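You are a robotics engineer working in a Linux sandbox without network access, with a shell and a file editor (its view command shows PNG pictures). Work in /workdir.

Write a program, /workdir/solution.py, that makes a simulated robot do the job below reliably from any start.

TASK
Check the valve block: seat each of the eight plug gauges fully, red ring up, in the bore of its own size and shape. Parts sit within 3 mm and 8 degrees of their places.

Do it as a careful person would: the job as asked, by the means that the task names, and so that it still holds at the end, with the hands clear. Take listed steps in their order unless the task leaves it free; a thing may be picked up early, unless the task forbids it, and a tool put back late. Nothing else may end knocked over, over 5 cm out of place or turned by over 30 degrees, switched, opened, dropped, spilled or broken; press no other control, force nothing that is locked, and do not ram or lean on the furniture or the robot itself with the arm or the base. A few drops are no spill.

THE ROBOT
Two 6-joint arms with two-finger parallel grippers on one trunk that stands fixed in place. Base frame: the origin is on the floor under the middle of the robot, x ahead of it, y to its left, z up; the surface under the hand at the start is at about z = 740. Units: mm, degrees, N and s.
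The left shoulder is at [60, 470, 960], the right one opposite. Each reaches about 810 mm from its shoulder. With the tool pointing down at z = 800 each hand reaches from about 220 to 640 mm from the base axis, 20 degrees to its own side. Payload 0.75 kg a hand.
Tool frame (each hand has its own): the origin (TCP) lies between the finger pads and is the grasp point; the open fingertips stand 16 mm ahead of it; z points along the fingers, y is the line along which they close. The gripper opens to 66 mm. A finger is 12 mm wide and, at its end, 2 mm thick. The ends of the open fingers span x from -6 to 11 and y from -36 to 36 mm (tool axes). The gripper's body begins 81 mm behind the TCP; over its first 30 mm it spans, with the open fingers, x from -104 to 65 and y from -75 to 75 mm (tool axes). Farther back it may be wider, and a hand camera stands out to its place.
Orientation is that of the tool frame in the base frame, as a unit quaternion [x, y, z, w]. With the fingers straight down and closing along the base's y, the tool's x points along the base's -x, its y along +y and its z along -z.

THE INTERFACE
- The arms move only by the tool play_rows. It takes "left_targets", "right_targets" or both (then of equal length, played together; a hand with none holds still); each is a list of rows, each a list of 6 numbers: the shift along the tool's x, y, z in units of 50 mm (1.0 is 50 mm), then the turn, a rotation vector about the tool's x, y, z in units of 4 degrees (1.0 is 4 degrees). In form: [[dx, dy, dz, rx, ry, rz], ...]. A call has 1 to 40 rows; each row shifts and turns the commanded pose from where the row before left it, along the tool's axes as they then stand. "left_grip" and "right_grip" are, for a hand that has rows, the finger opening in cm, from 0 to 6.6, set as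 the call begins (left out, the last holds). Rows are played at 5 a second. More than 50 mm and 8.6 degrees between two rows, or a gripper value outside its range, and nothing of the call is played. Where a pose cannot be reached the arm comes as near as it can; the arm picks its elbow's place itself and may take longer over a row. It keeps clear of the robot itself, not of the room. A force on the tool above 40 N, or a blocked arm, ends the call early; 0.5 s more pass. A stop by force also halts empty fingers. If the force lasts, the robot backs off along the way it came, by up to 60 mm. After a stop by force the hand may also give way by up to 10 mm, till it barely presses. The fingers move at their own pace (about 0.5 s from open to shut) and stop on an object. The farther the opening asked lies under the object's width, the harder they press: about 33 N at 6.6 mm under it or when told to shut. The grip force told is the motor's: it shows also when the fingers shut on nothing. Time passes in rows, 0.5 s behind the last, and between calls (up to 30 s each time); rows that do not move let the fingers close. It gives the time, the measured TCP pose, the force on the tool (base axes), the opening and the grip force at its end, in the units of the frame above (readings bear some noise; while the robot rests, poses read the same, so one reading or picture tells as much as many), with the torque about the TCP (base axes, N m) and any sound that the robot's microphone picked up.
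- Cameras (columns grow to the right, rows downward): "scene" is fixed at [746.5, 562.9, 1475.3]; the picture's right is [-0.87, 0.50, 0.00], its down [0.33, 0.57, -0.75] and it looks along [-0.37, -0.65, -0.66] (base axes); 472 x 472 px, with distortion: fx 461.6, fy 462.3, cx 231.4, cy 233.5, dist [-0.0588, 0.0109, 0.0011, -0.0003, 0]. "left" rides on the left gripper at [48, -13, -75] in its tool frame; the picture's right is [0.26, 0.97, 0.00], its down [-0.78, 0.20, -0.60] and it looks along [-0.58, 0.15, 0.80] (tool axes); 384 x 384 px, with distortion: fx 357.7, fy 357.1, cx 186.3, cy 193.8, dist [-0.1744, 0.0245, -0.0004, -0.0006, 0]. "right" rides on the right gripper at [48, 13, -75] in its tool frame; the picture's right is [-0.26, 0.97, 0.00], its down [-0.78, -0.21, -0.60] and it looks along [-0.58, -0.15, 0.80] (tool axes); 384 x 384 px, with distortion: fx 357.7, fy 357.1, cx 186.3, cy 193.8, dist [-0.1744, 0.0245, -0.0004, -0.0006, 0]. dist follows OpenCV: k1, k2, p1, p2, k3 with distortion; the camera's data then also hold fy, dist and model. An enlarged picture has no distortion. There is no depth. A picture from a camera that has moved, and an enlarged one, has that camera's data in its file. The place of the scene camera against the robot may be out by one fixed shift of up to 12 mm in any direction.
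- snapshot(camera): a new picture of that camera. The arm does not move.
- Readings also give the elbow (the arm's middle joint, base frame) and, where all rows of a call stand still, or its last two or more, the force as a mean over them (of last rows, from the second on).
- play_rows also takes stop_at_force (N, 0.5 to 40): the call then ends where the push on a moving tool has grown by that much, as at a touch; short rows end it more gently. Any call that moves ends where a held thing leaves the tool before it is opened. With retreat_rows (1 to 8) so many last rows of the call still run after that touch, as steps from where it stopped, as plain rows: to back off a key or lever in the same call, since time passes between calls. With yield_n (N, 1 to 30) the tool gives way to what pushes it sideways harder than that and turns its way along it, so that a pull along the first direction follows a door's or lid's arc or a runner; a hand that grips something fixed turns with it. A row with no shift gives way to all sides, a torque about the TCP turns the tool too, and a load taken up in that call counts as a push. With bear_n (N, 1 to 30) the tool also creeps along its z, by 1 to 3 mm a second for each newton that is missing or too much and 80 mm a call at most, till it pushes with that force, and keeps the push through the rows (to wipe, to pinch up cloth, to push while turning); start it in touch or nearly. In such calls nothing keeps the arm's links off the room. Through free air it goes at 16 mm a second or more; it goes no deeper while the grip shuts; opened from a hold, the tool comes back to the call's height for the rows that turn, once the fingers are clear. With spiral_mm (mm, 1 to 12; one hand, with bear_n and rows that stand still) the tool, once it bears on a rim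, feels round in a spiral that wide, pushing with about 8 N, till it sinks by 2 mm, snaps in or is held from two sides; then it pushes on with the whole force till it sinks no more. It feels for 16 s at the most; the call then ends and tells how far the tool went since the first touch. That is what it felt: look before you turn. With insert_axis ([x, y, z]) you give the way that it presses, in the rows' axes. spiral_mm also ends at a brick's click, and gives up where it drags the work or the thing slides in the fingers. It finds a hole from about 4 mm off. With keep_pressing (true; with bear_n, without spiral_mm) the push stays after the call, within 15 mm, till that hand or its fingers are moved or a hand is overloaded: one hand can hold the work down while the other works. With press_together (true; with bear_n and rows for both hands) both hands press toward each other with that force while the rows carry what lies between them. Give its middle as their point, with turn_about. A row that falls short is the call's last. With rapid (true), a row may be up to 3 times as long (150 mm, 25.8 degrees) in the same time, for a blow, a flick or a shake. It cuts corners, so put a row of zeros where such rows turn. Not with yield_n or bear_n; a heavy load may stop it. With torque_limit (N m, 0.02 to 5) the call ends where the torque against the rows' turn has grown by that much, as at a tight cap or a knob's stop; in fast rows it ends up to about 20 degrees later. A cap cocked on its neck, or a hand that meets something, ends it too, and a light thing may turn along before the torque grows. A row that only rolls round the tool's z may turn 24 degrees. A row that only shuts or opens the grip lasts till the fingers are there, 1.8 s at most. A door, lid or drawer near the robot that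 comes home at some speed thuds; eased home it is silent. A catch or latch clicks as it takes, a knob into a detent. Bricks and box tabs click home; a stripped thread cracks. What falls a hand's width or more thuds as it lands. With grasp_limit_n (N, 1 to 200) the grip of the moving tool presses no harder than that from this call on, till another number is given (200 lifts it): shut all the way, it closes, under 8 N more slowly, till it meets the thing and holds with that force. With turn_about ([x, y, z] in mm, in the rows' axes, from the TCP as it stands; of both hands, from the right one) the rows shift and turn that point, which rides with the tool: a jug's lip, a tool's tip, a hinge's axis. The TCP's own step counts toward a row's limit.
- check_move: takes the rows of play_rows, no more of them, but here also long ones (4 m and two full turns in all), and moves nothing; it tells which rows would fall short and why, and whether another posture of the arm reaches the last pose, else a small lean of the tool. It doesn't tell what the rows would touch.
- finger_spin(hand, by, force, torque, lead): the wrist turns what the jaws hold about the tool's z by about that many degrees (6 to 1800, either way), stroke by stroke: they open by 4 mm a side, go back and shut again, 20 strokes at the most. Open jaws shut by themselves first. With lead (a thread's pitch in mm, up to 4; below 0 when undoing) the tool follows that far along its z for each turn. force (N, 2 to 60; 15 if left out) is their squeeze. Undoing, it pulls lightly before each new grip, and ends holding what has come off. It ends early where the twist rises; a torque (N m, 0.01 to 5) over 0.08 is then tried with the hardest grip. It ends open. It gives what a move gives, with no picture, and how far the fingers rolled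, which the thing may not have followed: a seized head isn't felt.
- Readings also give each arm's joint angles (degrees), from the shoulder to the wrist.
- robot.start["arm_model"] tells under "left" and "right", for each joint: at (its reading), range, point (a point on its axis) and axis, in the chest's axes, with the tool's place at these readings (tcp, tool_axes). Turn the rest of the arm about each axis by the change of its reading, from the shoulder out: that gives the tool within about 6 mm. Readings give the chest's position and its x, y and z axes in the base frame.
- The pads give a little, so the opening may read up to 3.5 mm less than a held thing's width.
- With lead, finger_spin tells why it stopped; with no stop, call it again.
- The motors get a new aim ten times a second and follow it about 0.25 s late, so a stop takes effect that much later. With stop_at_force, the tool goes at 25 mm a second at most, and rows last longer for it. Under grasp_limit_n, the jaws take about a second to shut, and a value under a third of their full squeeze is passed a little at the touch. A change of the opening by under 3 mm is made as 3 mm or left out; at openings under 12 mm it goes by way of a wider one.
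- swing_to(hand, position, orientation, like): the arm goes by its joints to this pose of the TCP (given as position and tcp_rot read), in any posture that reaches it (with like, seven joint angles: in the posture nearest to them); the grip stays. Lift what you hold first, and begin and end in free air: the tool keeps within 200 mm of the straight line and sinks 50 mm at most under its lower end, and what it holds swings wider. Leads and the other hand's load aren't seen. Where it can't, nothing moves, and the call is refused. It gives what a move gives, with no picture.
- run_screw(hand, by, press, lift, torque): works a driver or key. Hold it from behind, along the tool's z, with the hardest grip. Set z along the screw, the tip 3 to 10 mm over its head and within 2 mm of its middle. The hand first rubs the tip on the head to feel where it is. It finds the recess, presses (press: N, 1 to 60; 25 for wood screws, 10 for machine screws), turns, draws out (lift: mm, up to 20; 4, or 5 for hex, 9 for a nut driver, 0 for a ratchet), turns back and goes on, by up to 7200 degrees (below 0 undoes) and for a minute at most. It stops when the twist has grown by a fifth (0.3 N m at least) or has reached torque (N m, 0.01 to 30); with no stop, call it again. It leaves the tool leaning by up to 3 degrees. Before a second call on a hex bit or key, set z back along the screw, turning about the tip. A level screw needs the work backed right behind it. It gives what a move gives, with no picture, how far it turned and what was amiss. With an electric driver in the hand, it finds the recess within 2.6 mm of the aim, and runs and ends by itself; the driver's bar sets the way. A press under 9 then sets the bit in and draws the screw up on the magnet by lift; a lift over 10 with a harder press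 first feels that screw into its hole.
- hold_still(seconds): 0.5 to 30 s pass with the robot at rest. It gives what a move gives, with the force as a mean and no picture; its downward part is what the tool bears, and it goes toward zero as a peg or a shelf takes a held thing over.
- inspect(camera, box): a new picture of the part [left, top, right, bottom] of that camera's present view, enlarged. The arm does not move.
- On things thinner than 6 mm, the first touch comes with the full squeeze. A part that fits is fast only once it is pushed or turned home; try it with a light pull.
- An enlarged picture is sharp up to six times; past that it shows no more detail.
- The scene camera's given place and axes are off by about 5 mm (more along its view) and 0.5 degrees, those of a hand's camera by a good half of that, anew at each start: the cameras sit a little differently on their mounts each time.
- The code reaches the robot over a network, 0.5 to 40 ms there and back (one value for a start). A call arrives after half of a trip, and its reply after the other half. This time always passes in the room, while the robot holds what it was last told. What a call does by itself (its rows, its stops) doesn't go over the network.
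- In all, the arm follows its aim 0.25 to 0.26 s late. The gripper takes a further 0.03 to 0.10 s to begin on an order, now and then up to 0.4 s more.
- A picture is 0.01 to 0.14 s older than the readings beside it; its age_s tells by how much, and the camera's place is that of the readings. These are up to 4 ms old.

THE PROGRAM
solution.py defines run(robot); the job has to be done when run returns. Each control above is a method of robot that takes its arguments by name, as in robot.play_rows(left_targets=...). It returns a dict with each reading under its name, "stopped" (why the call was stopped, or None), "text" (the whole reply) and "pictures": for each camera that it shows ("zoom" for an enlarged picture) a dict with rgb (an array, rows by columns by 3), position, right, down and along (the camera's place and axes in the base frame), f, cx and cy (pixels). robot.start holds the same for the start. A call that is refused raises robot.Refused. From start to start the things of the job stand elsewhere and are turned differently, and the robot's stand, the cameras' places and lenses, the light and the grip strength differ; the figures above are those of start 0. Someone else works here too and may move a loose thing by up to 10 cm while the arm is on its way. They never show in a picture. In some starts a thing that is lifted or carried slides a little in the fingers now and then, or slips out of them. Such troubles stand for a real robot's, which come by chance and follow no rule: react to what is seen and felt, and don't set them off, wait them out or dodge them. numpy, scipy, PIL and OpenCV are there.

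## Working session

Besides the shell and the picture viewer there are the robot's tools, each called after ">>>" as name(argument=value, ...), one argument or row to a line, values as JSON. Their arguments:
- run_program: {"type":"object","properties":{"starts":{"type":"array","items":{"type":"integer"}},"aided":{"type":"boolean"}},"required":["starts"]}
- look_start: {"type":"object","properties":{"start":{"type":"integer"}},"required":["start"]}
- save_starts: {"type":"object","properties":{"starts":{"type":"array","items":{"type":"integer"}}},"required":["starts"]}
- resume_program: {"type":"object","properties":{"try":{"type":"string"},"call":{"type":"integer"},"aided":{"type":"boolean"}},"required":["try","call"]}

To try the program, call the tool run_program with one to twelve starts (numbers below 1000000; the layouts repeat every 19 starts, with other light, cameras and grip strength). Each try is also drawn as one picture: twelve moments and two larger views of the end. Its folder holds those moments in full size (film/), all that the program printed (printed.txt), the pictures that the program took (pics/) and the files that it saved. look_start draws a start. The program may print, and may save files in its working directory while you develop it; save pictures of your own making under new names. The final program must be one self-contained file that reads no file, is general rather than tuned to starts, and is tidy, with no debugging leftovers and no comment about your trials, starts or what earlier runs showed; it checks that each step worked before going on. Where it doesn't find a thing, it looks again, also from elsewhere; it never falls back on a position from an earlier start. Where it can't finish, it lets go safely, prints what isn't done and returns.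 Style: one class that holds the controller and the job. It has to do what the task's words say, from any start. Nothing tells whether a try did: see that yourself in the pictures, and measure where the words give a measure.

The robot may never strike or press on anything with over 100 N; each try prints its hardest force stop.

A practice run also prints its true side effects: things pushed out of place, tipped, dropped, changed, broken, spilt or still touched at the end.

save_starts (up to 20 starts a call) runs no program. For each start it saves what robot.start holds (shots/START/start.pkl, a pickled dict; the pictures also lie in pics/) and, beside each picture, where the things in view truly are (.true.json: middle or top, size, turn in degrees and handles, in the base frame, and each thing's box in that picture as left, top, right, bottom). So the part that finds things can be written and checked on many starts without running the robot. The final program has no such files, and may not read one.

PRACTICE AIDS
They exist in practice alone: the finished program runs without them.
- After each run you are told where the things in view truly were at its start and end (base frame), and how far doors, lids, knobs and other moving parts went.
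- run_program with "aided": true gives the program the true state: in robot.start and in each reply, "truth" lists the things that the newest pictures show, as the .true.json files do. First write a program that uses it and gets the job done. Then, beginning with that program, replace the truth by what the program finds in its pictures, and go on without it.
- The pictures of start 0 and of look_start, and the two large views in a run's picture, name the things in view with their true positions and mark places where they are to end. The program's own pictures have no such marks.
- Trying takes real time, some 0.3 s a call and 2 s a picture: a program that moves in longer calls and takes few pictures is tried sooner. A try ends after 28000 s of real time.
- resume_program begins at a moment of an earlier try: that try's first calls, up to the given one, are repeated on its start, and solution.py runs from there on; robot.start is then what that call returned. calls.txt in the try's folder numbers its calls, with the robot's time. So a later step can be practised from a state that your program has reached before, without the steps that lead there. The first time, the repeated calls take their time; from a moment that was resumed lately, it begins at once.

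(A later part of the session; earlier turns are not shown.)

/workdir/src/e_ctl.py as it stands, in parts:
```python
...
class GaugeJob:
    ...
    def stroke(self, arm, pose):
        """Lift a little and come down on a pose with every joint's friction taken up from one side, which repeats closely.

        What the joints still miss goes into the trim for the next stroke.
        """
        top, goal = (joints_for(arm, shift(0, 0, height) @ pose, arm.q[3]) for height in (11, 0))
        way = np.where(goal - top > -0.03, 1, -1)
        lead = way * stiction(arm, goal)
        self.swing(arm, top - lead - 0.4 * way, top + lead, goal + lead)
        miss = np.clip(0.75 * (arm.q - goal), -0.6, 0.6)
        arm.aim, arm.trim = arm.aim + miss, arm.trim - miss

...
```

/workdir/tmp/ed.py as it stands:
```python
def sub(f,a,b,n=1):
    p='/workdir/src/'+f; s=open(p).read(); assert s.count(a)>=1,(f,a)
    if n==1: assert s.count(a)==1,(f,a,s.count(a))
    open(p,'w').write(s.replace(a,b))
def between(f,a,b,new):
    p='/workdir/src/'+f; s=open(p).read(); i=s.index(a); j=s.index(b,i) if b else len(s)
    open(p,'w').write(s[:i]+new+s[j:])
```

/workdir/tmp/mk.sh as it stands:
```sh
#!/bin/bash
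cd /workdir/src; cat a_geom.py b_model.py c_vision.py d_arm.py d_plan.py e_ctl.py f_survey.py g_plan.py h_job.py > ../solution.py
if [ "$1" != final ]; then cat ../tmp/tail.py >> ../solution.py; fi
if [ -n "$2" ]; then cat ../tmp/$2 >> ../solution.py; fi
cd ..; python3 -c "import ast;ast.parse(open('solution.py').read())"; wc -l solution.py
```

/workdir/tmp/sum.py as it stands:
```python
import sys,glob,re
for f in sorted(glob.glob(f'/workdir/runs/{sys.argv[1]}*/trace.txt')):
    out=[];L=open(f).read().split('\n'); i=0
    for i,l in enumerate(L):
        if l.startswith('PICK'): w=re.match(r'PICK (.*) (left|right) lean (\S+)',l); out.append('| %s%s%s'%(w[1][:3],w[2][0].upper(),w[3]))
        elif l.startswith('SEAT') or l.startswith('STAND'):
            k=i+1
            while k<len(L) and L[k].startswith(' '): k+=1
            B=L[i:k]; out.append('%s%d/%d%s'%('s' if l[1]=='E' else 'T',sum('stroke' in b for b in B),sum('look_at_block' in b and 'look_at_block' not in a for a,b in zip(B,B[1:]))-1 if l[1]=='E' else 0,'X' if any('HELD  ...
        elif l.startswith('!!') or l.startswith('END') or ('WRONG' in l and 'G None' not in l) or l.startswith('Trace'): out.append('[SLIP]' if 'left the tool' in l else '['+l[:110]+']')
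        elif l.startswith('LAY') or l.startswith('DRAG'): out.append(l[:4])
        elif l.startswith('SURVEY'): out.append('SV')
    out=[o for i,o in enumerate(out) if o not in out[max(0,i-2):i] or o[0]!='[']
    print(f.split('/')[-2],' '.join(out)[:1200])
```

```bash
cd /workdir/tmp && python3 - <<'E'
from ed import *
sub('e_ctl.py','np.clip(0.75 * (arm.q - goal), -0.6, 0.6)\n        arm.aim, arm.trim = arm.aim + miss, arm.trim - miss','np.clip(arm.q - goal, -0.8, 0.8)\n        arm.aim, arm.trim = arm.aim + 0.4 * miss, arm.trim - 0.4 * miss')
E
cd ..; tmp/mk.sh dev
```

```text
1524 solution.py
```

>>> run_program(
  starts=[19,21,23,26,30,31,34,37],
  aided=true,
)

```text
start 19: the program ran to its end; ended at 592 s after 603 calls; force stops 0; side effects: none; picture: runs/032_start19/film.png
truly, at the start (base frame, mm): square plug gauge middle [481.0, 199.0, 781.0], turned 107.0 degrees; small round plug gauge middle [662.0, -86.0, 781.0], turned -6.0 degrees; triangle plug gauge middle [362.0, -108.0, 781.0], turned -114.0 degrees; large round plug gauge middle [350.0, 11.0, 781.0], turned 89.0 degrees; medium round plug gauge middle [346.0, -159.0, 781.0], turned 128.0 degrees; flat plug gauge middle [398.0, -161.0, 781.0], turned 172.0 degrees; hexagon plug gauge middle [396.0, -34.0, 781.0], turned -2.0 degrees; half round plug gauge middle [713.0, -187.0, 781.0], turned -45.0 degrees; valve block middle [498.0, -62.0, 753.0], turned -90.0 degrees; gauge holder middle [508.0, 93.0, 748.0], turned -90.0 degrees; gauge holder middle [508.0, -217.0, 748.0], turned -90.0 degrees; brown mailer right inner wall middle [440.0, 320.0, 741.0], turned to 0.0 degrees (shut 90.0, open 0.0); brown mailer right wall top middle [440.0, 347.0, 741.0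], turned to 0.0 degrees (shut 90.0, open 0.0); brown mailer right front ear middle [364.0, 380.0, 741.0], turned to -0.0 degrees (shut 90.0, open 0.0); brown mailer right outer wall middle [440.0, 375.0, 741.0], turned to -0.0 degrees (shut 90.0, open 0.0); gauge block case middle [603.0, 278.0, 752.0], turned -4.0 degrees
truly, at the end (base frame, mm): square plug gauge middle [521.0, -131.0, 789.0], turned 120.0 degrees; small round plug gauge middle [475.0, -85.0, 789.0], turned -95.0 degrees; triangle plug gauge middle [521.0, 7.0, 789.0], turned -170.0 degrees; large round plug gauge middle [475.0, 7.0, 789.0], turned 99.0 degrees; medium round plug gauge middle [521.0, -85.0, 789.0], turned -162.0 degrees; flat plug gauge middle [475.0, -39.0, 789.0], turned -35.0 degrees; hexagon plug gauge middle [475.0, -131.0, 789.0], turned -10.0 degrees; brown mailer front wall middle [363.0, 488.0, 741.0], turned to 0.0 degrees (shut 90.0, open 0.0); brown mailer middle [440.0, 488.0, 741.0], turned -90.0 degrees; brown mailer right front ear middle [364.0, 380.0, 741.0], turned to -0.0 degrees (shut 90.0, open 0.0); brown mailer back wall middle [517.0, 488.0, 741.0], turned to -0.0 degrees (shut 90.0, open 0.0); brown mailer right outer wall middle [440.0, 375.0, 741.0], turned to -0.0 degrees (shut 90.0, open 0.0); brown mailer right wall top middle [440.0, 347.0, 741.0], turned to 0.0 degrees (shut 90.0, open 0.0); brown mailer right inner wall middle [440.0, 320.0, 741.0], turned to 0.0 degrees (shut 90.0, open 0.0); brown mailer right back ear middle [516.0, 380.0, 741.0], turned to 0.0 degrees (shut 90.0, open 0.0); brown mailer lid middle [592.0, 488.0, 741.0], turned to -0.0 degrees (shut 90.0, open 0.0)
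truly, parts that move: brown mailer right inner wall turns from 90 (shut) to 0 (open) degrees: 0 at the start, 0 to 0 on the way, 0 at the end; brown mailer right wall top turns from 90 (shut) to 0 (open) degrees: 0 at the start, 0 to 0 on the way, 0 at the end; brown mailer right front ear turns from 90 (shut) to 0 (open) degrees: -0 at the start, -0 to -0 on the way, -0 at the end; brown mailer right outer wall turns from 90 (shut) to 0 (open) degrees: -0 at the start, -0 to -0 on the way, -0 at the end; brown mailer front wall turns from 90 (shut) to 0 (open) degrees: 0 at the start, 0 to 0 on the way, 0 at the end; brown mailer back wall turns from 90 (shut) to 0 (open) degrees: -0 at the start, -0 to -0 on the way, -0 at the end; brown mailer right back ear turns from 90 (shut) to 0 (open) degrees: 0 at the start, 0 to 0 on the way, 0 at the end; brown mailer left front ear turns from 90 (shut) to 0 (open) degrees: -0 at the start, -0 to -0 on the way, -0 at the end
Looking again: a gauge isn't where it was
Not seated: half round
END t=592 c=603 pictures 263 cpu 54

start 21: the program ran to its end; ended at 507 s after 612 calls; force stops 0; side effects: none; picture: runs/032_start21/film.png
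truly, at the start (base frame, mm): square plug gauge middle [359.0, 18.0, 781.0], turned 136.0 degrees; small round plug gauge middle [433.0, 222.0, 781.0], turned -54.0 degrees; triangle plug gauge middle [314.0, 104.0, 781.0], turned 8.0 degrees; large round plug gauge middle [347.0, -78.0, 781.0], turned 60.0 degrees; medium round plug gauge middle [599.0, -217.0, 781.0], turned -86.0 degrees; flat plug gauge middle [292.0, 11.0, 781.0], turned 73.0 degrees; hexagon plug gauge middle [598.0, -57.0, 781.0], turned 22.0 degrees; half round plug gauge middle [558.0, 13.0, 781.0], turned -43.0 degrees; gauge holder middle [458.0, 143.0, 748.0], turned -90.0 degrees; valve block middle [448.0, -12.0, 753.0], turned -90.0 degrees; gauge holder middle [458.0, -167.0, 748.0], turned -90.0 degrees; brown mailer right inner wall middle [390.0, 370.0, 741.0], turned to 0.0 degrees (shut 90.0, open 0.0); brown mailer right wall top middle [390.0, 397.0, 741.0], turned to 0.0 degrees (shut 90.0, open 0.0); gauge block case middle [553.0, 328.0, 752.0], turned -4.0 degrees; brown mailer right outer wall middle [390.0, 425.0, 741.0], turned to -0.0 degrees (shut 90.0, open 0.0); brown mailer right front ear middle [314.0, 430.0, 741.0], turned to -0.0 degrees (shut 90.0, open 0.0)
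truly, at the end (base frame, mm): square plug gauge middle [471.0, -81.0, 789.0], turned 120.0 degrees; small round plug gauge middle [425.0, -35.0, 789.0], turned -77.0 degrees; triangle plug gauge middle [471.0, 57.0, 789.0], turned 70.0 degrees; large round plug gauge middle [425.0, 57.0, 789.0], turned 74.0 degrees; medium round plug gauge middle [471.0, -35.0, 789.0], turned -58.0 degrees; flat plug gauge middle [425.0, 11.0, 789.0], turned 145.0 degrees; hexagon plug gauge middle [425.0, -81.0, 789.0], turned 50.0 degrees; half round plug gauge middle [471.0, 11.0, 789.0], turned 56.0 degrees; brown mailer front wall middle [313.0, 538.0, 741.0], turned to 0.0 degrees (shut 90.0, open 0.0); brown mailer middle [390.0, 538.0, 741.0], turned -90.0 degrees; brown mailer right front ear middle [314.0, 430.0, 741.0], turned to -0.0 degrees (shut 90.0, open 0.0); brown mailer right outer wall middle [390.0, 425.0, 741.0], turned to -0.0 degrees (shut 90.0, open 0.0); brown mailer back wall middle [467.0, 538.0, 741.0], turned to -0.0 degrees (shut 90.0, open 0.0); brown mailer right wall top middle [390.0, 397.0, 741.0], turned to 0.0 degrees (shut 90.0, open 0.0); brown mailer right back ear middle [466.0, 430.0, 741.0], turned to 0.0 degrees (shut 90.0, open 0.0); brown mailer right inner wall middle [390.0, 370.0, 741.0], turned to 0.0 degrees (shut 90.0, open 0.0)
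truly, parts that move: brown mailer right inner wall turns from 90 (shut) to 0 (open) degrees: 0 at the start, 0 to 0 on the way, 0 at the end; brown mailer right wall top turns from 90 (shut) to 0 (open) degrees: 0 at the start, 0 to 0 on the way, 0 at the end; brown mailer right outer wall turns from 90 (shut) to 0 (open) degrees: -0 at the start, -0 to -0 on the way, -0 at the end; brown mailer right front ear turns from 90 (shut) to 0 (open) degrees: -0 at the start, -0 to -0 on the way, -0 at the end; brown mailer front wall turns from 90 (shut) to 0 (open) degrees: 0 at the start, 0 to 0 on the way, 0 at the end; brown mailer back wall turns from 90 (shut) to 0 (open) degrees: -0 at the start, -0 to -0 on the way, -0 at the end; brown mailer right back ear turns from 90 (shut) to 0 (open) degrees: 0 at the start, 0 to 0 on the way, 0 at the end
Looking again: the right arm was stopped: stopped in row 5 (right hand): the held thing left the tool; the commanded pose is now the measured one
Looking again: the gauge has left the fingers
All eight gauges are seated.
END t=507 c=612 pictures 265 cpu 30

start 23: the program ran to its end; ended at 401 s after 489 calls; force stops 0; side effects: none; picture: runs/032_start23/film.png
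truly, at the start (base frame, mm): square plug gauge middle [357.0, 287.0, 781.0], turned -26.0 degrees; small round plug gauge middle [419.0, 268.0, 781.0], turned -18.0 degrees; triangle plug gauge middle [523.0, 55.0, 781.0], turned 15.0 degrees; large round plug gauge middle [292.0, 270.0, 781.0], turned -113.0 degrees; medium round plug gauge middle [339.0, -183.0, 781.0], turned 39.0 degrees; flat plug gauge middle [238.0, -29.0, 781.0], turned -138.0 degrees; hexagon plug gauge middle [524.0, -50.0, 781.0], turned -12.0 degrees; half round plug gauge middle [597.0, 91.0, 781.0], turned 102.0 degrees; valve block middle [398.0, 38.0, 753.0], turned -90.0 degrees; gauge holder middle [408.0, -117.0, 748.0], turned -90.0 degrees; gauge holder middle [408.0, 193.0, 748.0], turned -90.0 degrees; brown mailer right inner wall middle [340.0, 420.0, 741.0], turned to 0.0 degrees (shut 90.0, open 0.0)
truly, at the end (base frame, mm): square plug gauge middle [421.0, -31.0, 789.0], turned -60.0 degrees; small round plug gauge middle [375.0, 15.0, 789.0], turned -49.0 degrees; triangle plug gauge middle [421.0, 107.0, 789.0], turned -50.0 degrees; large round plug gauge middle [375.0, 107.0, 789.0], turned -123.0 degrees; medium round plug gauge middle [421.0, 15.0, 789.0], turned 48.0 degrees; flat plug gauge middle [375.0, 61.0, 789.0], turned -35.0 degrees; hexagon plug gauge middle [375.0, -31.0, 789.0], turned -10.0 degrees; half round plug gauge middle [421.0, 61.0, 789.0], turned 55.0 degrees; brown mailer front wall middle [263.0, 588.0, 741.0], turned to 0.0 degrees (shut 90.0, open 0.0); brown mailer middle [340.0, 588.0, 741.0], turned -90.0 degrees; brown mailer right front ear middle [264.0, 480.0, 741.0], turned to -0.0 degrees (shut 90.0, open 0.0); brown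 mailer right outer wall middle [340.0, 475.0, 741.0], turned to -0.0 degrees (shut 90.0, open 0.0); brown mailer back wall middle [417.0, 588.0, 741.0], turned to -0.0 degrees (shut 90.0, open 0.0); brown mailer right wall top middle [340.0, 447.0, 741.0], turned to 0.0 degrees (shut 90.0, open 0.0); brown mailer left front ear middle [264.0, 696.0, 741.0], turned to -0.0 degrees (shut 90.0, open 0.0); brown mailer right back ear middle [416.0, 480.0, 741.0], turned to 0.0 degrees (shut 90.0, open 0.0)
truly, parts that move: brown mailer right inner wall turns from 90 (shut) to 0 (open) degrees: 0 at the start, 0 to 0 on the way, 0 at the end; brown mailer front wall turns from 90 (shut) to 0 (open) degrees: 0 at the start, 0 to 0 on the way, 0 at the end; brown mailer right front ear turns from 90 (shut) to 0 (open) degrees: -0 at the start, -0 to -0 on the way, -0 at the end; brown mailer right outer wall turns from 90 (shut) to 0 (open) degrees: -0 at the start, -0 to -0 on the way, -0 at the end; brown mailer back wall turns from 90 (shut) to 0 (open) degrees: -0 at the start, -0 to -0 on the way, -0 at the end; brown mailer right wall top turns from 90 (shut) to 0 (open) degrees: 0 at the start, 0 to 0 on the way, 0 at the end; brown mailer left front ear turns from 90 (shut) to 0 (open) degrees: -0 at the start, -0 to -0 on the way, -0 at the end; brown mailer left outer wall turns from 90 (shut) to 0 (open) degrees: -0 at the start, -0 to -0 on the way, -0 at the end
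All eight gauges are seated.
END t=400 c=489 pictures 212 cpu 20

start 26: the program ran to its end; ended at 407 s after 441 calls; force stops 0; side effects: none; picture: runs/032_start26/film.png
truly, at the start (base frame, mm): square plug gauge middle [474.0, 140.0, 781.0], turned 128.0 degrees; small round plug gauge middle [671.0, -17.0, 781.0], turned -18.0 degrees; triangle plug gauge middle [686.0, -180.0, 781.0], turned 45.0 degrees; large round plug gauge middle [373.0, 133.0, 781.0], turned 7.0 degrees; medium round plug gauge middle [585.0, -199.0, 781.0], turned 58.0 degrees; flat plug gauge middle [363.0, -42.0, 781.0], turned -120.0 degrees; hexagon plug gauge middle [352.0, -228.0, 781.0], turned 92.0 degrees; half round plug gauge middle [361.0, -161.0, 781.0], turned 123.0 degrees; gauge holder middle [508.0, 43.0, 748.0], turned -90.0 degrees; valve block middle [498.0, -112.0, 753.0], turned -90.0 degrees; brown mailer right inner wall middle [440.0, 270.0, 741.0], turned to 0.0 degrees (shut 90.0, open 0.0); brown mailer right wall top middle [440.0, 297.0, 741.0], turned to 0.0 degrees (shut 90.0, open 0.0); gauge holder middle [508.0, -267.0, 748.0], turned -90.0 degrees; brown mailer right front ear middle [364.0, 330.0, 741.0], turned to -0.0 degrees (shut 90.0, open 0.0); brown mailer right outer wall middle [440.0, 325.0, 741.0], turned to -0.0 degrees (shut 90.0, open 0.0); gauge block case middle [603.0, 228.0, 752.0], turned -4.0 degrees
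truly, at the end (base frame, mm): square plug gauge middle [521.0, -181.0, 789.0], turned 120.0 degrees; small round plug gauge middle [671.0, -17.0, 781.0], turned -18.0 degrees; triangle plug gauge middle [521.0, -43.0, 789.0], turned 70.0 degrees; large round plug gauge middle [475.0, -43.0, 789.0], turned 3.0 degrees; medium round plug gauge middle [521.0, -135.0, 789.0], turned 66.0 degrees; flat plug gauge middle [475.0, -89.0, 789.0], turned 145.0 degrees; hexagon plug gauge middle [475.0, -181.0, 789.0], turned 170.0 degrees; half round plug gauge middle [521.0, -89.0, 789.0], turned 55.0 degrees; brown mailer front wall middle [363.0, 438.0, 741.0], turned to 0.0 degrees (shut 90.0, open 0.0); brown mailer middle [440.0, 438.0, 741.0], turned -90.0 degrees; brown mailer back wall middle [517.0, 438.0, 741.0], turned to -0.0 degrees (shut 90.0, open 0.0); brown mailer right front ear middle [364.0, 330.0, 741.0], turned to -0.0 degrees (shut 90.0, open 0.0); brown mailer right outer wall middle [440.0, 325.0, 741.0], turned to -0.0 degrees (shut 90.0, open 0.0); brown mailer right wall top middle [440.0, 297.0, 741.0], turned to 0.0 degrees (shut 90.0, open 0.0); brown mailer lid middle [592.0, 438.0, 741.0], turned to -0.0 degrees (shut 90.0, open 0.0); brown mailer right back ear middle [516.0, 330.0, 741.0], turned to 0.0 degrees (shut 90.0, open 0.0)
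truly, parts that move: brown mailer right inner wall turns from 90 (shut) to 0 (open) degrees: 0 at the start, 0 to 0 on the way, 0 at the end; brown mailer right wall top turns from 90 (shut) to 0 (open) degrees: 0 at the start, 0 to 0 on the way, 0 at the end; brown mailer right front ear turns from 90 (shut) to 0 (open) degrees: -0 at the start, -0 to -0 on the way, -0 at the end; brown mailer right outer wall turns from 90 (shut) to 0 (open) degrees: -0 at the start, -0 to -0 on the way, -0 at the end; brown mailer front wall turns from 90 (shut) to 0 (open) degrees: 0 at the start, 0 to 0 on the way, 0 at the end; brown mailer back wall turns from 90 (shut) to 0 (open) degrees: -0 at the start, -0 to -0 on the way, -0 at the end; brown mailer lid turns from 90 (shut) to 0 (open) degrees: -0 at the start, -0 to -0 on the way, -0 at the end; brown mailer right back ear turns from 90 (shut) to 0 (open) degrees: 0 at the start, 0 to 0 on the way, 0 at the end
Not seated: small round
END t=406 c=441 pictures 185 cpu 43

start 30: the program ran to its end; ended at 336 s after 396 calls; force stops 0; side effects: none; picture: runs/032_start30/film.png
truly, at the start (base frame, mm): square plug gauge middle [353.0, -228.0, 781.0], turned -133.0 degrees; small round plug gauge middle [293.0, -108.0, 781.0], turned 131.0 degrees; triangle plug gauge middle [315.0, 62.0, 781.0], turned -66.0 degrees; large round plug gauge middle [433.0, 114.0, 781.0], turned 108.0 degrees; medium round plug gauge middle [295.0, -311.0, 781.0], turned 18.0 degrees; flat plug gauge middle [570.0, -189.0, 781.0], turned 34.0 degrees; hexagon plug gauge middle [678.0, -284.0, 781.0], turned 152.0 degrees; half round plug gauge middle [356.0, -173.0, 781.0], turned -177.0 degrees;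 gauge holder middle [458.0, -7.0, 748.0], turned -90.0 degrees; valve block middle [448.0, -162.0, 753.0], turned -90.0 degrees; gauge holder middle [458.0, -317.0, 748.0], turned -90.0 degrees; brown mailer right inner wall middle [390.0, 220.0, 741.0], turned to 0.0 degrees (shut 90.0, open 0.0); brown mailer right wall top middle [390.0, 247.0, 741.0], turned to 0.0 degrees (shut 90.0, open 0.0); brown mailer right front ear middle [314.0, 280.0, 741.0], turned to -0.0 degrees (shut 90.0, open 0.0); brown mailer right outer wall middle [390.0, 275.0, 741.0], turned to -0.0 degrees (shut 90.0, open 0.0); gauge block case middle [553.0, 178.0, 752.0], turned -4.0 degrees
truly, at the end (base frame, mm): square plug gauge middle [471.0, -231.0, 789.0], turned -150.0 degrees; small round plug gauge middle [425.0, -185.0, 789.0], turned 113.0 degrees; triangle plug gauge middle [471.0, -93.0, 789.0], turned -50.0 degrees; large round plug gauge middle [425.0, -93.0, 789.0], turned 96.0 degrees; medium round plug gauge middle [471.0, -185.0, 789.0], turned 107.0 degrees; flat plug gauge middle [425.0, -139.0, 789.0], turned -35.0 degrees; hexagon plug gauge middle [425.0, -231.0, 789.0], turned 169.0 degrees; half round plug gauge middle [471.0, -139.0, 789.0], turned 55.0 degrees; brown mailer left front ear middle [314.0, 496.0, 741.0], turned to -0.0 degrees (shut 90.0, open 0.0); brown mailer left inner wall middle [390.0, 556.0, 741.0], turned to 0.0 degrees (shut 90.0, open 0.0); brown mailer left wall top middle [390.0, 529.0, 741.0], turned to 0.0 degrees (shut 90.0, open 0.0); brown mailer left outer wall middle [390.0, 501.0, 741.0], turned to -0.0 degrees (shut 90.0, open 0.0); brown mailer front wall middle [313.0, 388.0, 741.0], turned to 0.0 degrees (shut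 90.0, open 0.0); brown mailer left back ear middle [466.0, 496.0, 741.0], turned to 0.0 degrees (shut 90.0, open 0.0); brown mailer middle [390.0, 388.0, 741.0], turned -90.0 degrees; label feeder middle [564.0, 628.0, 777.0], turned -90.0 degrees
truly, parts that move: brown mailer right inner wall turns from 90 (shut) to 0 (open) degrees: 0 at the start, 0 to 0 on the way, 0 at the end; brown mailer right wall top turns from 90 (shut) to 0 (open) degrees: 0 at the start, 0 to 0 on the way, 0 at the end; brown mailer right front ear turns from 90 (shut) to 0 (open) degrees: -0 at the start, -0 to -0 on the way, -0 at the end; brown mailer right outer wall turns from 90 (shut) to 0 (open) degrees: -0 at the start, -0 to -0 on the way, -0 at the end; brown mailer left front ear turns from 90 (shut) to 0 (open) degrees: -0 at the start, -0 to -0 on the way, -0 at the end; brown mailer left inner wall turns from 90 (shut) to 0 (open) degrees: 0 at the start, 0 to 0 on the way, 0 at the end; brown mailer left wall top turns from 90 (shut) to 0 (open) degrees: 0 at the start, 0 to 0 on the way, 0 at the end; brown mailer left outer wall turns from 90 (shut) to 0 (open) degrees: -0 at the start, -0 to -0 on the way, -0 at the end
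All eight gauges are seated.
END t=335 c=396 pictures 181 cpu 19

start 31: the program ran to its end; ended at 709 s after 743 calls; force stops 0; side effects: none; picture: runs/032_start31/film.png
truly, at the start (base frame, mm): square plug gauge middle [371.0, 258.0, 781.0], turned 59.0 degrees; small round plug gauge middle [550.0, -14.0, 781.0], turned 92.0 degrees; triangle plug gauge middle [340.0, 6.0, 781.0], turned 82.0 degrees; large round plug gauge middle [591.0, 297.0, 781.0], turned 173.0 degrees; medium round plug gauge middle [616.0, 94.0, 781.0], turned -29.0 degrees; flat plug gauge middle [610.0, 38.0, 781.0], turned -81.0 degrees; hexagon plug gauge middle [325.0, -47.0, 781.0], turned 47.0 degrees; half round plug gauge middle [303.0, 147.0, 781.0], turned -123.0 degrees; gauge holder middle [458.0, 193.0, 748.0], turned -90.0 degrees; valve block middle [448.0, 38.0, 753.0], turned -90.0 degrees; gauge holder middle [458.0, -117.0, 748.0], turned -90.0 degrees; brown mailer right inner wall middle [390.0, 420.0, 741.0], turned to 0.0 degrees (shut 90.0, open 0.0); brown mailer right wall top middle [390.0, 447.0, 741.0], turned to 0.0 degrees (shut 90.0, open 0.0); brown mailer right front ear middle [314.0, 480.0, 741.0], turned to -0.0 degrees (shut 90.0, open 0.0); brown mailer right outer wall middle [390.0, 475.0, 741.0], turned to -0.0 degrees (shut 90.0, open 0.0); gauge block case middle [553.0, 378.0, 752.0], turned -4.0 degrees
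truly, at the end (base frame, mm): square plug gauge middle [471.0, -31.0, 789.0], turned 30.0 degrees; small round plug gauge middle [425.0, 15.0, 789.0], turned 115.0 degrees; triangle plug gauge middle [471.0, 107.0, 789.0], turned 70.0 degrees; large round plug gauge middle [425.0, 107.0, 789.0], turned 149.0 degrees; medium round plug gauge middle [471.0, 15.0, 789.0], turned -40.0 degrees; flat plug gauge middle [316.0, 55.0, 751.0], turned 117.0 degrees; hexagon plug gauge middle [425.0, -31.0, 789.0], turned 50.0 degrees; half round plug gauge middle [471.0, 61.0, 789.0], turned 55.0 degrees; brown mailer front wall middle [313.0, 588.0, 741.0], turned to 0.0 degrees (shut 90.0, open 0.0); brown mailer right front ear middle [314.0, 480.0, 741.0], turned to -0.0 degrees (shut 90.0, open 0.0); brown mailer middle [390.0, 588.0, 741.0], turned -90.0 degrees; brown mailer right outer wall middle [390.0, 475.0, 741.0], turned to -0.0 degrees (shut 90.0, open 0.0); brown mailer right wall top middle [390.0, 447.0, 741.0], turned to 0.0 degrees (shut 90.0, open 0.0); brown mailer back wall middle [467.0, 588.0, 741.0], turned to -0.0 degrees (shut 90.0, open 0.0); brown mailer right inner wall middle [390.0, 420.0, 741.0], turned to 0.0 degrees (shut 90.0, open 0.0); brown mailer right back ear middle [466.0, 480.0, 741.0], turned to 0.0 degrees (shut 90.0, open 0.0)
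truly, parts that move: brown mailer right inner wall turns from 90 (shut) to 0 (open) degrees: 0 at the start, 0 to 0 on the way, 0 at the end; brown mailer right wall top turns from 90 (shut) to 0 (open) degrees: 0 at the start, 0 to 0 on the way, 0 at the end; brown mailer right front ear turns from 90 (shut) to 0 (open) degrees: -0 at the start, -0 to -0 on the way, -0 at the end; brown mailer right outer wall turns from 90 (shut) to 0 (open) degrees: -0 at the start, -0 to -0 on the way, -0 at the end; brown mailer front wall turns from 90 (shut) to 0 (open) degrees: 0 at the start, 0 to 0 on the way, 0 at the end; brown mailer back wall turns from 90 (shut) to 0 (open) degrees: -0 at the start, -0 to -0 on the way, -0 at the end; brown mailer right back ear turns from 90 (shut) to 0 (open) degrees: 0 at the start, 0 to 0 on the way, 0 at the end; brown mailer right lid wing turns from 90 (shut) to 0 (open) degrees: 0 at the start, 0 to 0 on the way, 0 at the end
Looking again: the left arm was stopped: stopped in row 6 (left hand): the held thing left the tool; the commanded pose is now the measured one
Looking again: the gauge has left the fingers
Looking again: the left arm was stopped: stopped (left hand): the arm was blocked (hand on the robot's body); the commanded pose is now the measured one
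Looking again: it found no way there; nothing moved
Looking again: the left arm was stopped: stopped (left hand): the arm was blocked (hand on the robot's body); the commanded pose is now the measured one
Looking again: it found no way there; nothing moved
Not seated: flat
END t=706 c=743 pictures 356 cpu 51

start 34: the program ran to its end; ended at 443 s after 510 calls; force stops 0; side effects: none; picture: runs/032_start34/film.png
truly, at the start (base frame, mm): square plug gauge middle [545.0, 161.0, 781.0], turned -93.0 degrees; small round plug gauge middle [625.0, 190.0, 781.0], turned 82.0 degrees; triangle plug gauge middle [325.0, 2.0, 781.0], turned -72.0 degrees; large round plug gauge middle [350.0, 141.0, 781.0], turned -178.0 degrees; medium round plug gauge middle [347.0, 58.0, 781.0], turned -31.0 degrees; flat plug gauge middle [291.0, -67.0, 781.0], turned -121.0 degrees; hexagon plug gauge middle [640.0, 120.0, 781.0], turned 100.0 degrees; half round plug gauge middle [500.0, -122.0, 781.0], turned -66.0 degrees; gauge holder middle [458.0, 243.0, 748.0], turned -90.0 degrees; valve block middle [448.0, 88.0, 753.0], turned -90.0 degrees; gauge holder middle [458.0, -67.0, 748.0], turned -90.0 degrees; gauge block case middle [553.0, 428.0, 752.0], turned -4.0 degrees; brown mailer right inner wall middle [390.0, 470.0, 741.0], turned to 0.0 degrees (shut 90.0, open 0.0); brown mailer right wall top middle [390.0, 497.0, 741.0], turned to 0.0 degrees (shut 90.0, open 0.0); brown mailer right outer wall middle [390.0, 525.0, 741.0], turned to -0.0 degrees (shut 90.0, open 0.0); brown mailer right back ear middle [466.0, 530.0, 741.0], turned to 0.0 degrees (shut 90.0, open 0.0)
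truly, at the end (base frame, mm): square plug gauge middle [471.0, 19.0, 789.0], turned -150.0 degrees; small round plug gauge middle [425.0, 65.0, 789.0], turned 45.0 degrees; triangle plug gauge middle [471.0, 157.0, 789.0], turned -50.0 degrees; large round plug gauge middle [425.0, 157.0, 789.0], turned -174.0 degrees; medium round plug gauge middle [471.0, 65.0, 789.0], turned -12.0 degrees; flat plug gauge middle [425.0, 111.0, 789.0], turned 145.0 degrees; hexagon plug gauge middle [425.0, 19.0, 789.0], turned 110.0 degrees; half round plug gauge middle [471.0, 111.0, 789.0], turned 55.0 degrees; brown mailer right front ear middle [314.0, 530.0, 741.0], turned to -0.0 degrees (shut 90.0, open 0.0); brown mailer front wall middle [313.0, 638.0, 741.0], turned to 0.0 degrees (shut 90.0, open 0.0); brown mailer right outer wall middle [390.0, 525.0, 741.0], turned to -0.0 degrees (shut 90.0, open 0.0); brown mailer middle [390.0, 638.0, 741.0], turned -90.0 degrees; brown mailer right wall top middle [390.0, 497.0, 741.0], turned to 0.0 degrees (shut 90.0, open 0.0); brown mailer right inner wall middle [390.0, 470.0, 741.0], turned to 0.0 degrees (shut 90.0, open 0.0); brown mailer right back ear middle [466.0, 530.0, 741.0], turned to 0.0 degrees (shut 90.0, open 0.0); brown mailer left front ear middle [314.0, 746.0, 741.0], turned to -0.0 degrees (shut 90.0, open 0.0)
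truly, parts that move: brown mailer right inner wall turns from 90 (shut) to 0 (open) degrees: 0 at the start, 0 to 0 on the way, 0 at the end; brown mailer right wall top turns from 90 (shut) to 0 (open) degrees: 0 at the start, 0 to 0 on the way, 0 at the end; brown mailer right outer wall turns from 90 (shut) to 0 (open) degrees: -0 at the start, -0 to -0 on the way, -0 at the end; brown mailer right back ear turns from 90 (shut) to 0 (open) degrees: 0 at the start, 0 to 0 on the way, 0 at the end; brown mailer right front ear turns from 90 (shut) to 0 (open) degrees: -0 at the start, -0 to -0 on the way, -0 at the end; brown mailer front wall turns from 90 (shut) to 0 (open) degrees: 0 at the start, 0 to 0 on the way, 0 at the end; brown mailer left front ear turns from 90 (shut) to 0 (open) degrees: -0 at the start, -0 to -0 on the way, -0 at the end
Looking again: the block isn't where it was
All eight gauges are seated.
END t=442 c=510 pictures 225 cpu 34

start 37: the program ran to its end; ended at 465 s after 510 calls; force stops 0; side effects: none; picture: runs/032_start37/film.png
truly, at the start (base frame, mm): square plug gauge middle [472.0, 194.0, 781.0], turned -57.0 degrees; small round plug gauge middle [640.0, 25.0, 781.0], turned 45.0 degrees; triangle plug gauge middle [509.0, 1.0, 781.0], turned 177.0 degrees; large round plug gauge middle [574.0, 58.0, 781.0], turned -172.0 degrees; medium round plug gauge middle [265.0, -138.0, 781.0], turned -14.0 degrees; flat plug gauge middle [626.0, -165.0, 781.0], turned 158.0 degrees; hexagon plug gauge middle [508.0, -123.0, 781.0], turned -64.0 degrees; half round plug gauge middle [484.0, -59.0, 781.0], turned 50.0 degrees; gauge holder middle [408.0, 93.0, 748.0], turned -90.0 degrees; gauge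 holder middle [408.0, -217.0, 748.0], turned -90.0 degrees; valve block middle [398.0, -62.0, 753.0], turned -90.0 degrees; brown mailer right inner wall middle [340.0, 320.0, 741.0], turned to 0.0 degrees (shut 90.0, open 0.0); gauge block case middle [503.0, 278.0, 752.0], turned -4.0 degrees; brown mailer right wall top middle [340.0, 347.0, 741.0], turned to 0.0 degrees (shut 90.0, open 0.0); brown mailer right outer wall middle [340.0, 375.0, 741.0], turned to -0.0 degrees (shut 90.0, open 0.0); brown mailer right back ear middle [416.0, 380.0, 741.0], turned to 0.0 degrees (shut 90.0, open 0.0)
truly, at the end (base frame, mm): square plug gauge middle [421.0, -131.0, 789.0], turned -149.0 degrees; small round plug gauge middle [375.0, -85.0, 789.0], turned -3.0 degrees; triangle plug gauge middle [421.0, 7.0, 789.0], turned -170.0 degrees; large round plug gauge middle [375.0, 7.0, 789.0], turned 170.0 degrees; medium round plug gauge middle [421.0, -85.0, 789.0], turned -25.0 degrees; flat plug gauge middle [375.0, -39.0, 789.0], turned 145.0 degrees; hexagon plug gauge middle [375.0, -131.0, 789.0], turned -70.0 degrees; half round plug gauge middle [421.0, -39.0, 789.0], turned 55.0 degrees; brown mailer left front ear middle [264.0, 596.0, 741.0], turned to -0.0 degrees (shut 90.0, open 0.0); brown mailer left outer wall middle [340.0, 601.0, 741.0], turned to -0.0 degrees (shut 90.0, open 0.0); brown mailer front wall middle [263.0, 488.0, 741.0], turned to 0.0 degrees (shut 90.0, open 0.0); brown mailer left wall top middle [340.0, 629.0, 741.0], turned to 0.0 degrees (shut 90.0, open 0.0); brown mailer middle [340.0, 488.0, 741.0], turned -90.0 degrees; brown mailer left inner wall middle [340.0, 656.0, 741.0], turned to 0.0 degrees (shut 90.0, open 0.0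); brown mailer left back ear middle [416.0, 596.0, 741.0], turned to 0.0 degrees (shut 90.0, open 0.0); brown mailer back wall middle [417.0, 488.0, 741.0], turned to -0.0 degrees (shut 90.0, open 0.0)
truly, parts that move: brown mailer right inner wall turns from 90 (shut) to 0 (open) degrees: 0 at the start, 0 to 0 on the way, 0 at the end; brown mailer right wall top turns from 90 (shut) to 0 (open) degrees: 0 at the start, 0 to 0 on the way, 0 at the end; brown mailer right outer wall turns from 90 (shut) to 0 (open) degrees: -0 at the start, -0 to -0 on the way, -0 at the end; brown mailer right back ear turns from 90 (shut) to 0 (open) degrees: 0 at the start, 0 to 0 on the way, 0 at the end; brown mailer left outer wall turns from 90 (shut) to 0 (open) degrees: -0 at the start, -0 to -0 on the way, -0 at the end; brown mailer front wall turns from 90 (shut) to 0 (open) degrees: 0 at the start, 0 to 0 on the way, 0 at the end; brown mailer left inner wall turns from 90 (shut) to 0 (open) degrees: 0 at the start, 0 to 0 on the way, 0 at the end; brown mailer left back ear turns from 90 (shut) to 0 (open) degrees: 0 at the start, 0 to 0 on the way, 0 at the end
Looking again: the left arm was stopped: stopped in row 5 (left hand): the held thing left the tool; the commanded pose is now the measured one
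Looking again: the gauge has left the fingers
All eight gauges are seated.
END t=464 c=510 pictures 229 cpu 47
```

```bash
cd /workdir; python3 tmp/sum.py 032; grep -v '^    #' runs/032_start19/trace.txt | grep -B6 -A14 '!!' | cut -c1-190; tail -22 runs/032_start19/trace.txt | cut -c1-150; grep '  G\|block \[' runs/032_start26/trace.txt | cut -c1-120
```

```text
032_start19 SV | triR30 s4/1 | halR52 T2/0 [!! look_at_gauge a gauge isn't where it was] SV | squL0 T2/0 | squR25 s7/3 | flaR20 s3/1 | hexR15 s3/1 | larL25 s4/1 | smaR45 T2/0 | smaR15 s2/1 | NonR65 T2/0 SV | medR25 s2/1 SV [END t=592 c=603 pictures 263 cpu 54]
032_start21 SV | medR20 [SLIP] [!! play the gauge has left the fingers] SV | medR20 s4/1 | halL37 T2/0 | halL20 s6/3 | triL15 s5/2 | squR15 s3/2 | flaL20 s2/1 | larL25 s11/5 | smaL25 s4/2 | hexR30 s3/1 SV [END t=507 c=612 pictures 265 cpu 30]
032_start23 SV | squL20 s2/1 | medR20 s5/1 | halL25 s2/1 | flaL5 s3/2 | larL0 s2/1 | smaL20 s7/2 | triL25 s3/1 | hexR25 s7/4 SV [END t=400 c=489 pictures 212 cpu 20]
032_start26 SV | halR20 s3/1 | medR20 s3/1 | triR45 T2/0 | triR25 s5/1 | flaR15 s2/1 | hexR0 s2/1 | larL30 s4/1 | squL10 T2/0 | squR10 s3/1 SV [END t=406 c=441 pictures 185 cpu 43]
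032_start30 SV | triR20 s3/1 | halR0 s2/1 | medR0 s4/1 | smaR0 s2/1 | flaR20 s2/1 | squR0 s2/1 | hexR25 s2/1 | larL30 s5/1 SV [END t=335 c=396 pictures 181 cpu 19]
032_start31 SV | squL25 s7/3 | medL30 s6/2 | halL20 s5/2 | triL15 s2/1 | larL15 s2/1 | hexR20 s2/1 | smaR30 s2/1 | flaL45 T2/0 | flaL10 [SLIP] [!! play the gauge has left the fingers] SV | NonL65 [!! stroke the left arm was stopped: stopped (left hand): the arm was blocked (hand on the robot's body); the c] SV DRAG SV | NonR65 SV DRAG SV DRAG SV DRAG SV | NonL65 [!! stroke the left arm was stopped: stopped (left hand): the arm was blocked (hand on the robot's body); the c] SV DRAG SV | NonR65 SV DRAG SV SV [END t=706 c=743 pictures 356 cpu 51]
032_start34 SV | squL20 s12/4 | medL20 s2/1 | flaL20 s4/1 | hexL30 s2/1 | triL5 s2/1 | larL15 s2/1 | smaL25 s2/1 | halR25 T2/0 | halL5 s0/0 [!! look_at_block the block isn't where it was] SV s3/2 SV [END t=442 c=510 pictures 225 cpu 34]
032_start37 SV | halR20 s2/1 | triR25 s4/2 | flaR25 s2/1 | medR5 s2/1 | hexR15 s2/1 | larL30 [SLIP] [!! play the gauge has left the fingers] SV | larL25 s3/1 | squL10 T2/0 | squR0 s3/1 | smaL52 T2/0 | smaR20 s2/1 SV [END t=464 c=510 pictures 229 cpu 47]
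STAND half round [ 360.6 -116.9  740. ] t=90 c=92
    play 95 4 free tip [-0.  -1.7 25.2 -0.  -0.2 -0.3]  
    play 100 1 stroke tip [ 0.9  0.5  8.6  0.1 -0.2  0.4]  
    play 101 5 push tip [13.5 -5.1 11.1 -1.4 -2.6  0.4] OFF [-18.3  -0.6  -0.6   0.1  -2.9  -0.7] q [ 50.3  26.3 127.6   2.7 -27.1   1.8] 
    play 106 1 stroke tip [-0.1  0.2 13.2 -0.2  0.3  0.2]  
    play 109 1 push tip [ 0.3  0.4 10.7 -0.1  0.3  0.2]  
!! look_at_gauge a gauge isn't where it was
SURVEY t=108 c=112
  block [497.4 -71.2 766. ] -0.1 spots 14 clutter []
  G flat [ 397.4 -169.3  781. ] tilt 0 margin 0.47 truth ok [0.  0.8 0. ] yaw -1 tilt 0
  G None [ 339.  -211.5  753.9] tilt 90 margin 0.00 truth WRONG medium round [0.6 1.6 1.9] yaw 0 tilt 90
  G large round [350.    3.4 781. ] tilt 0 margin 0.66 truth ok [0.6 1.6 0. ] yaw -0 tilt 0
  G small round [661.6 -96.3 781. ] tilt 0 margin 0.93 truth ok [ 0.3 -1.1  0. ] yaw -0 tilt 0
  G hexagon [395.5 -42.4 781. ] tilt 0 margin 0.65 truth ok [0.2 0.8 0. ] yaw -1 tilt 0
  G square [481.8 191.1 781. ] tilt 0 margin 0.48 truth ok [1.4 1.2 0. ] yaw -0 tilt 0
  G None [ 359.7 -218.2  717.4] tilt 89 margin 0.00 truth WRONG medium round [ 21.4  -5.1 -34.6] yaw 0 tilt 90
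PICK square left lean 0 az -85 [481.8 191.1 740. ] t=131 c=144
    play 158 5 push   gap 22.4
STAND square [344.4  81.8 740. ] t=155 c=160
    play 163 4 free tip [-1.7  0.7 26.   0.1  0.2  0.4]  
    play 168 1 stroke tip [-1.1 -0.2  5.7 -0.1  0.2 -0.1]  
    play 558 3 free tip [-2.1 -0.8 23.6 -0.  -0.4  0.2]  
    play 562 1 stroke tip [-0.  -0.6  6.  -0.   0.3 -0.1]  
    #269 measure_grip medium round n200 s0.93 c0.94 [-0.1 -0.1  0.1  0.  -0.   0. ]
    #270 look_at_block block n96 s0.84 c0.27 [-0.4  0.2 -0.5 -0.1  0.  -0. ]
    play 571 1 stroke tip [ 0.5 -0.1  2.1 -0.2  0.3 -0.4]  
    play 573 1 push tip [ 0.   0.1 -5.  -0.2  0.3 -0.2]  
    #271 measure_grip medium round n196 s0.89 c0.93 [ 0.1 -0.1 -0.1 -0.2  0.1 -0. ]
    play 575 5 push tip [  0.2   0.  -18.2   0.1  -0.    0.1]  
    #272 measure_grip medium round n177 s0.87 c0.93 [ 0.  -0.2 -0.  -0.2  0.   0. ]
    #273 sits medium round n193 s0.77 c0.85 [ 0.4  0.1 -0.2 -0.2 -0.1 -0. ]
  -> released
SURVEY t=567 c=579
    #274 find_block block n534 s0.60 c0.97 [-0.  -0.1 -0.1 -0.3 -0.1 -0. ]
    #275 sits triangle n255 s0.62 c0.80 [-0.6  0.3  0.2  0.2  0.  -0.2]
    #276 sits flat n234 s0.66 c0.79 [-0.2 -0.3  0.1 -0.1  0.2  0.2]
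    #277 sits large round n244 s0.67 c0.77 [ 0.3 -0.1 -0.2 -0.1 -0.3 -0. ]
    #278 sits small round n228 s0.68 c0.83 [-0.   0.3  0.2  0.2 -0.1 -0. ]
    #279 sits hexagon n245 s0.68 c0.79 [-0.1  0.4  0.3  0.2 -0.2 -0.2]
    #280 sits square n256 s0.66 c0.82 [-0.3  0.1  0.6  0.2  0.  -0.2]
    #281 sits medium round n229 s0.67 c0.82 [ 0.1  0.4  0.7  0.1 -0.1 -0. ]
  block [497.3 -71.1 766. ] -0.1 spots 14 clutter []
END t=592 c=603 pictures 263 cpu 54
  block [ 488.  -123.4  766. ] -0.0 spots 14 clutter []
  G half round [ 350.1 -173.   781. ] tilt 0 margin 0.53 truth ok [-0.8 -0.6  0. ] yaw 0 tilt 0
  G triangle [ 676.5 -189.9  781. ] tilt 0 margin 0.67 truth ok [0.5 1.5 0. ] yaw -0 tilt 0
  G medium round [ 575.8 -210.   781. ] tilt 0 margin 0.56 truth ok [0.8 0.3 0. ] yaw -0 tilt 0
  G small round [662.  -26.7 781. ] tilt 0 margin 0.96 truth ok [1.  1.7 0. ] yaw 0 tilt 0
  G large round [363.  121.8 781. ] tilt 0 margin 0.90 truth ok [0.1 0.2 0. ] yaw -0 tilt 0
  G hexagon [ 341.3 -241.2  781. ] tilt 0 margin 0.44 truth ok [-0.6 -1.8  0. ] yaw 0 tilt 0
  G flat [352.2 -54.2 781. ] tilt 0 margin 0.77 truth ok [-0.7 -0.8  0. ] yaw -0 tilt 0
  G square [464.1 129.4 781. ] tilt 0 margin 0.63 truth ok [0.1 0.8 0. ] yaw -1 tilt 0
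  block [ 488.  -123.4  766. ] -0.0 spots 14 clutter []
  G small round [661.9 -26.6 781. ] tilt 0 margin 0.91 truth ok [1.  1.7 0. ] yaw -0 tilt 0
```

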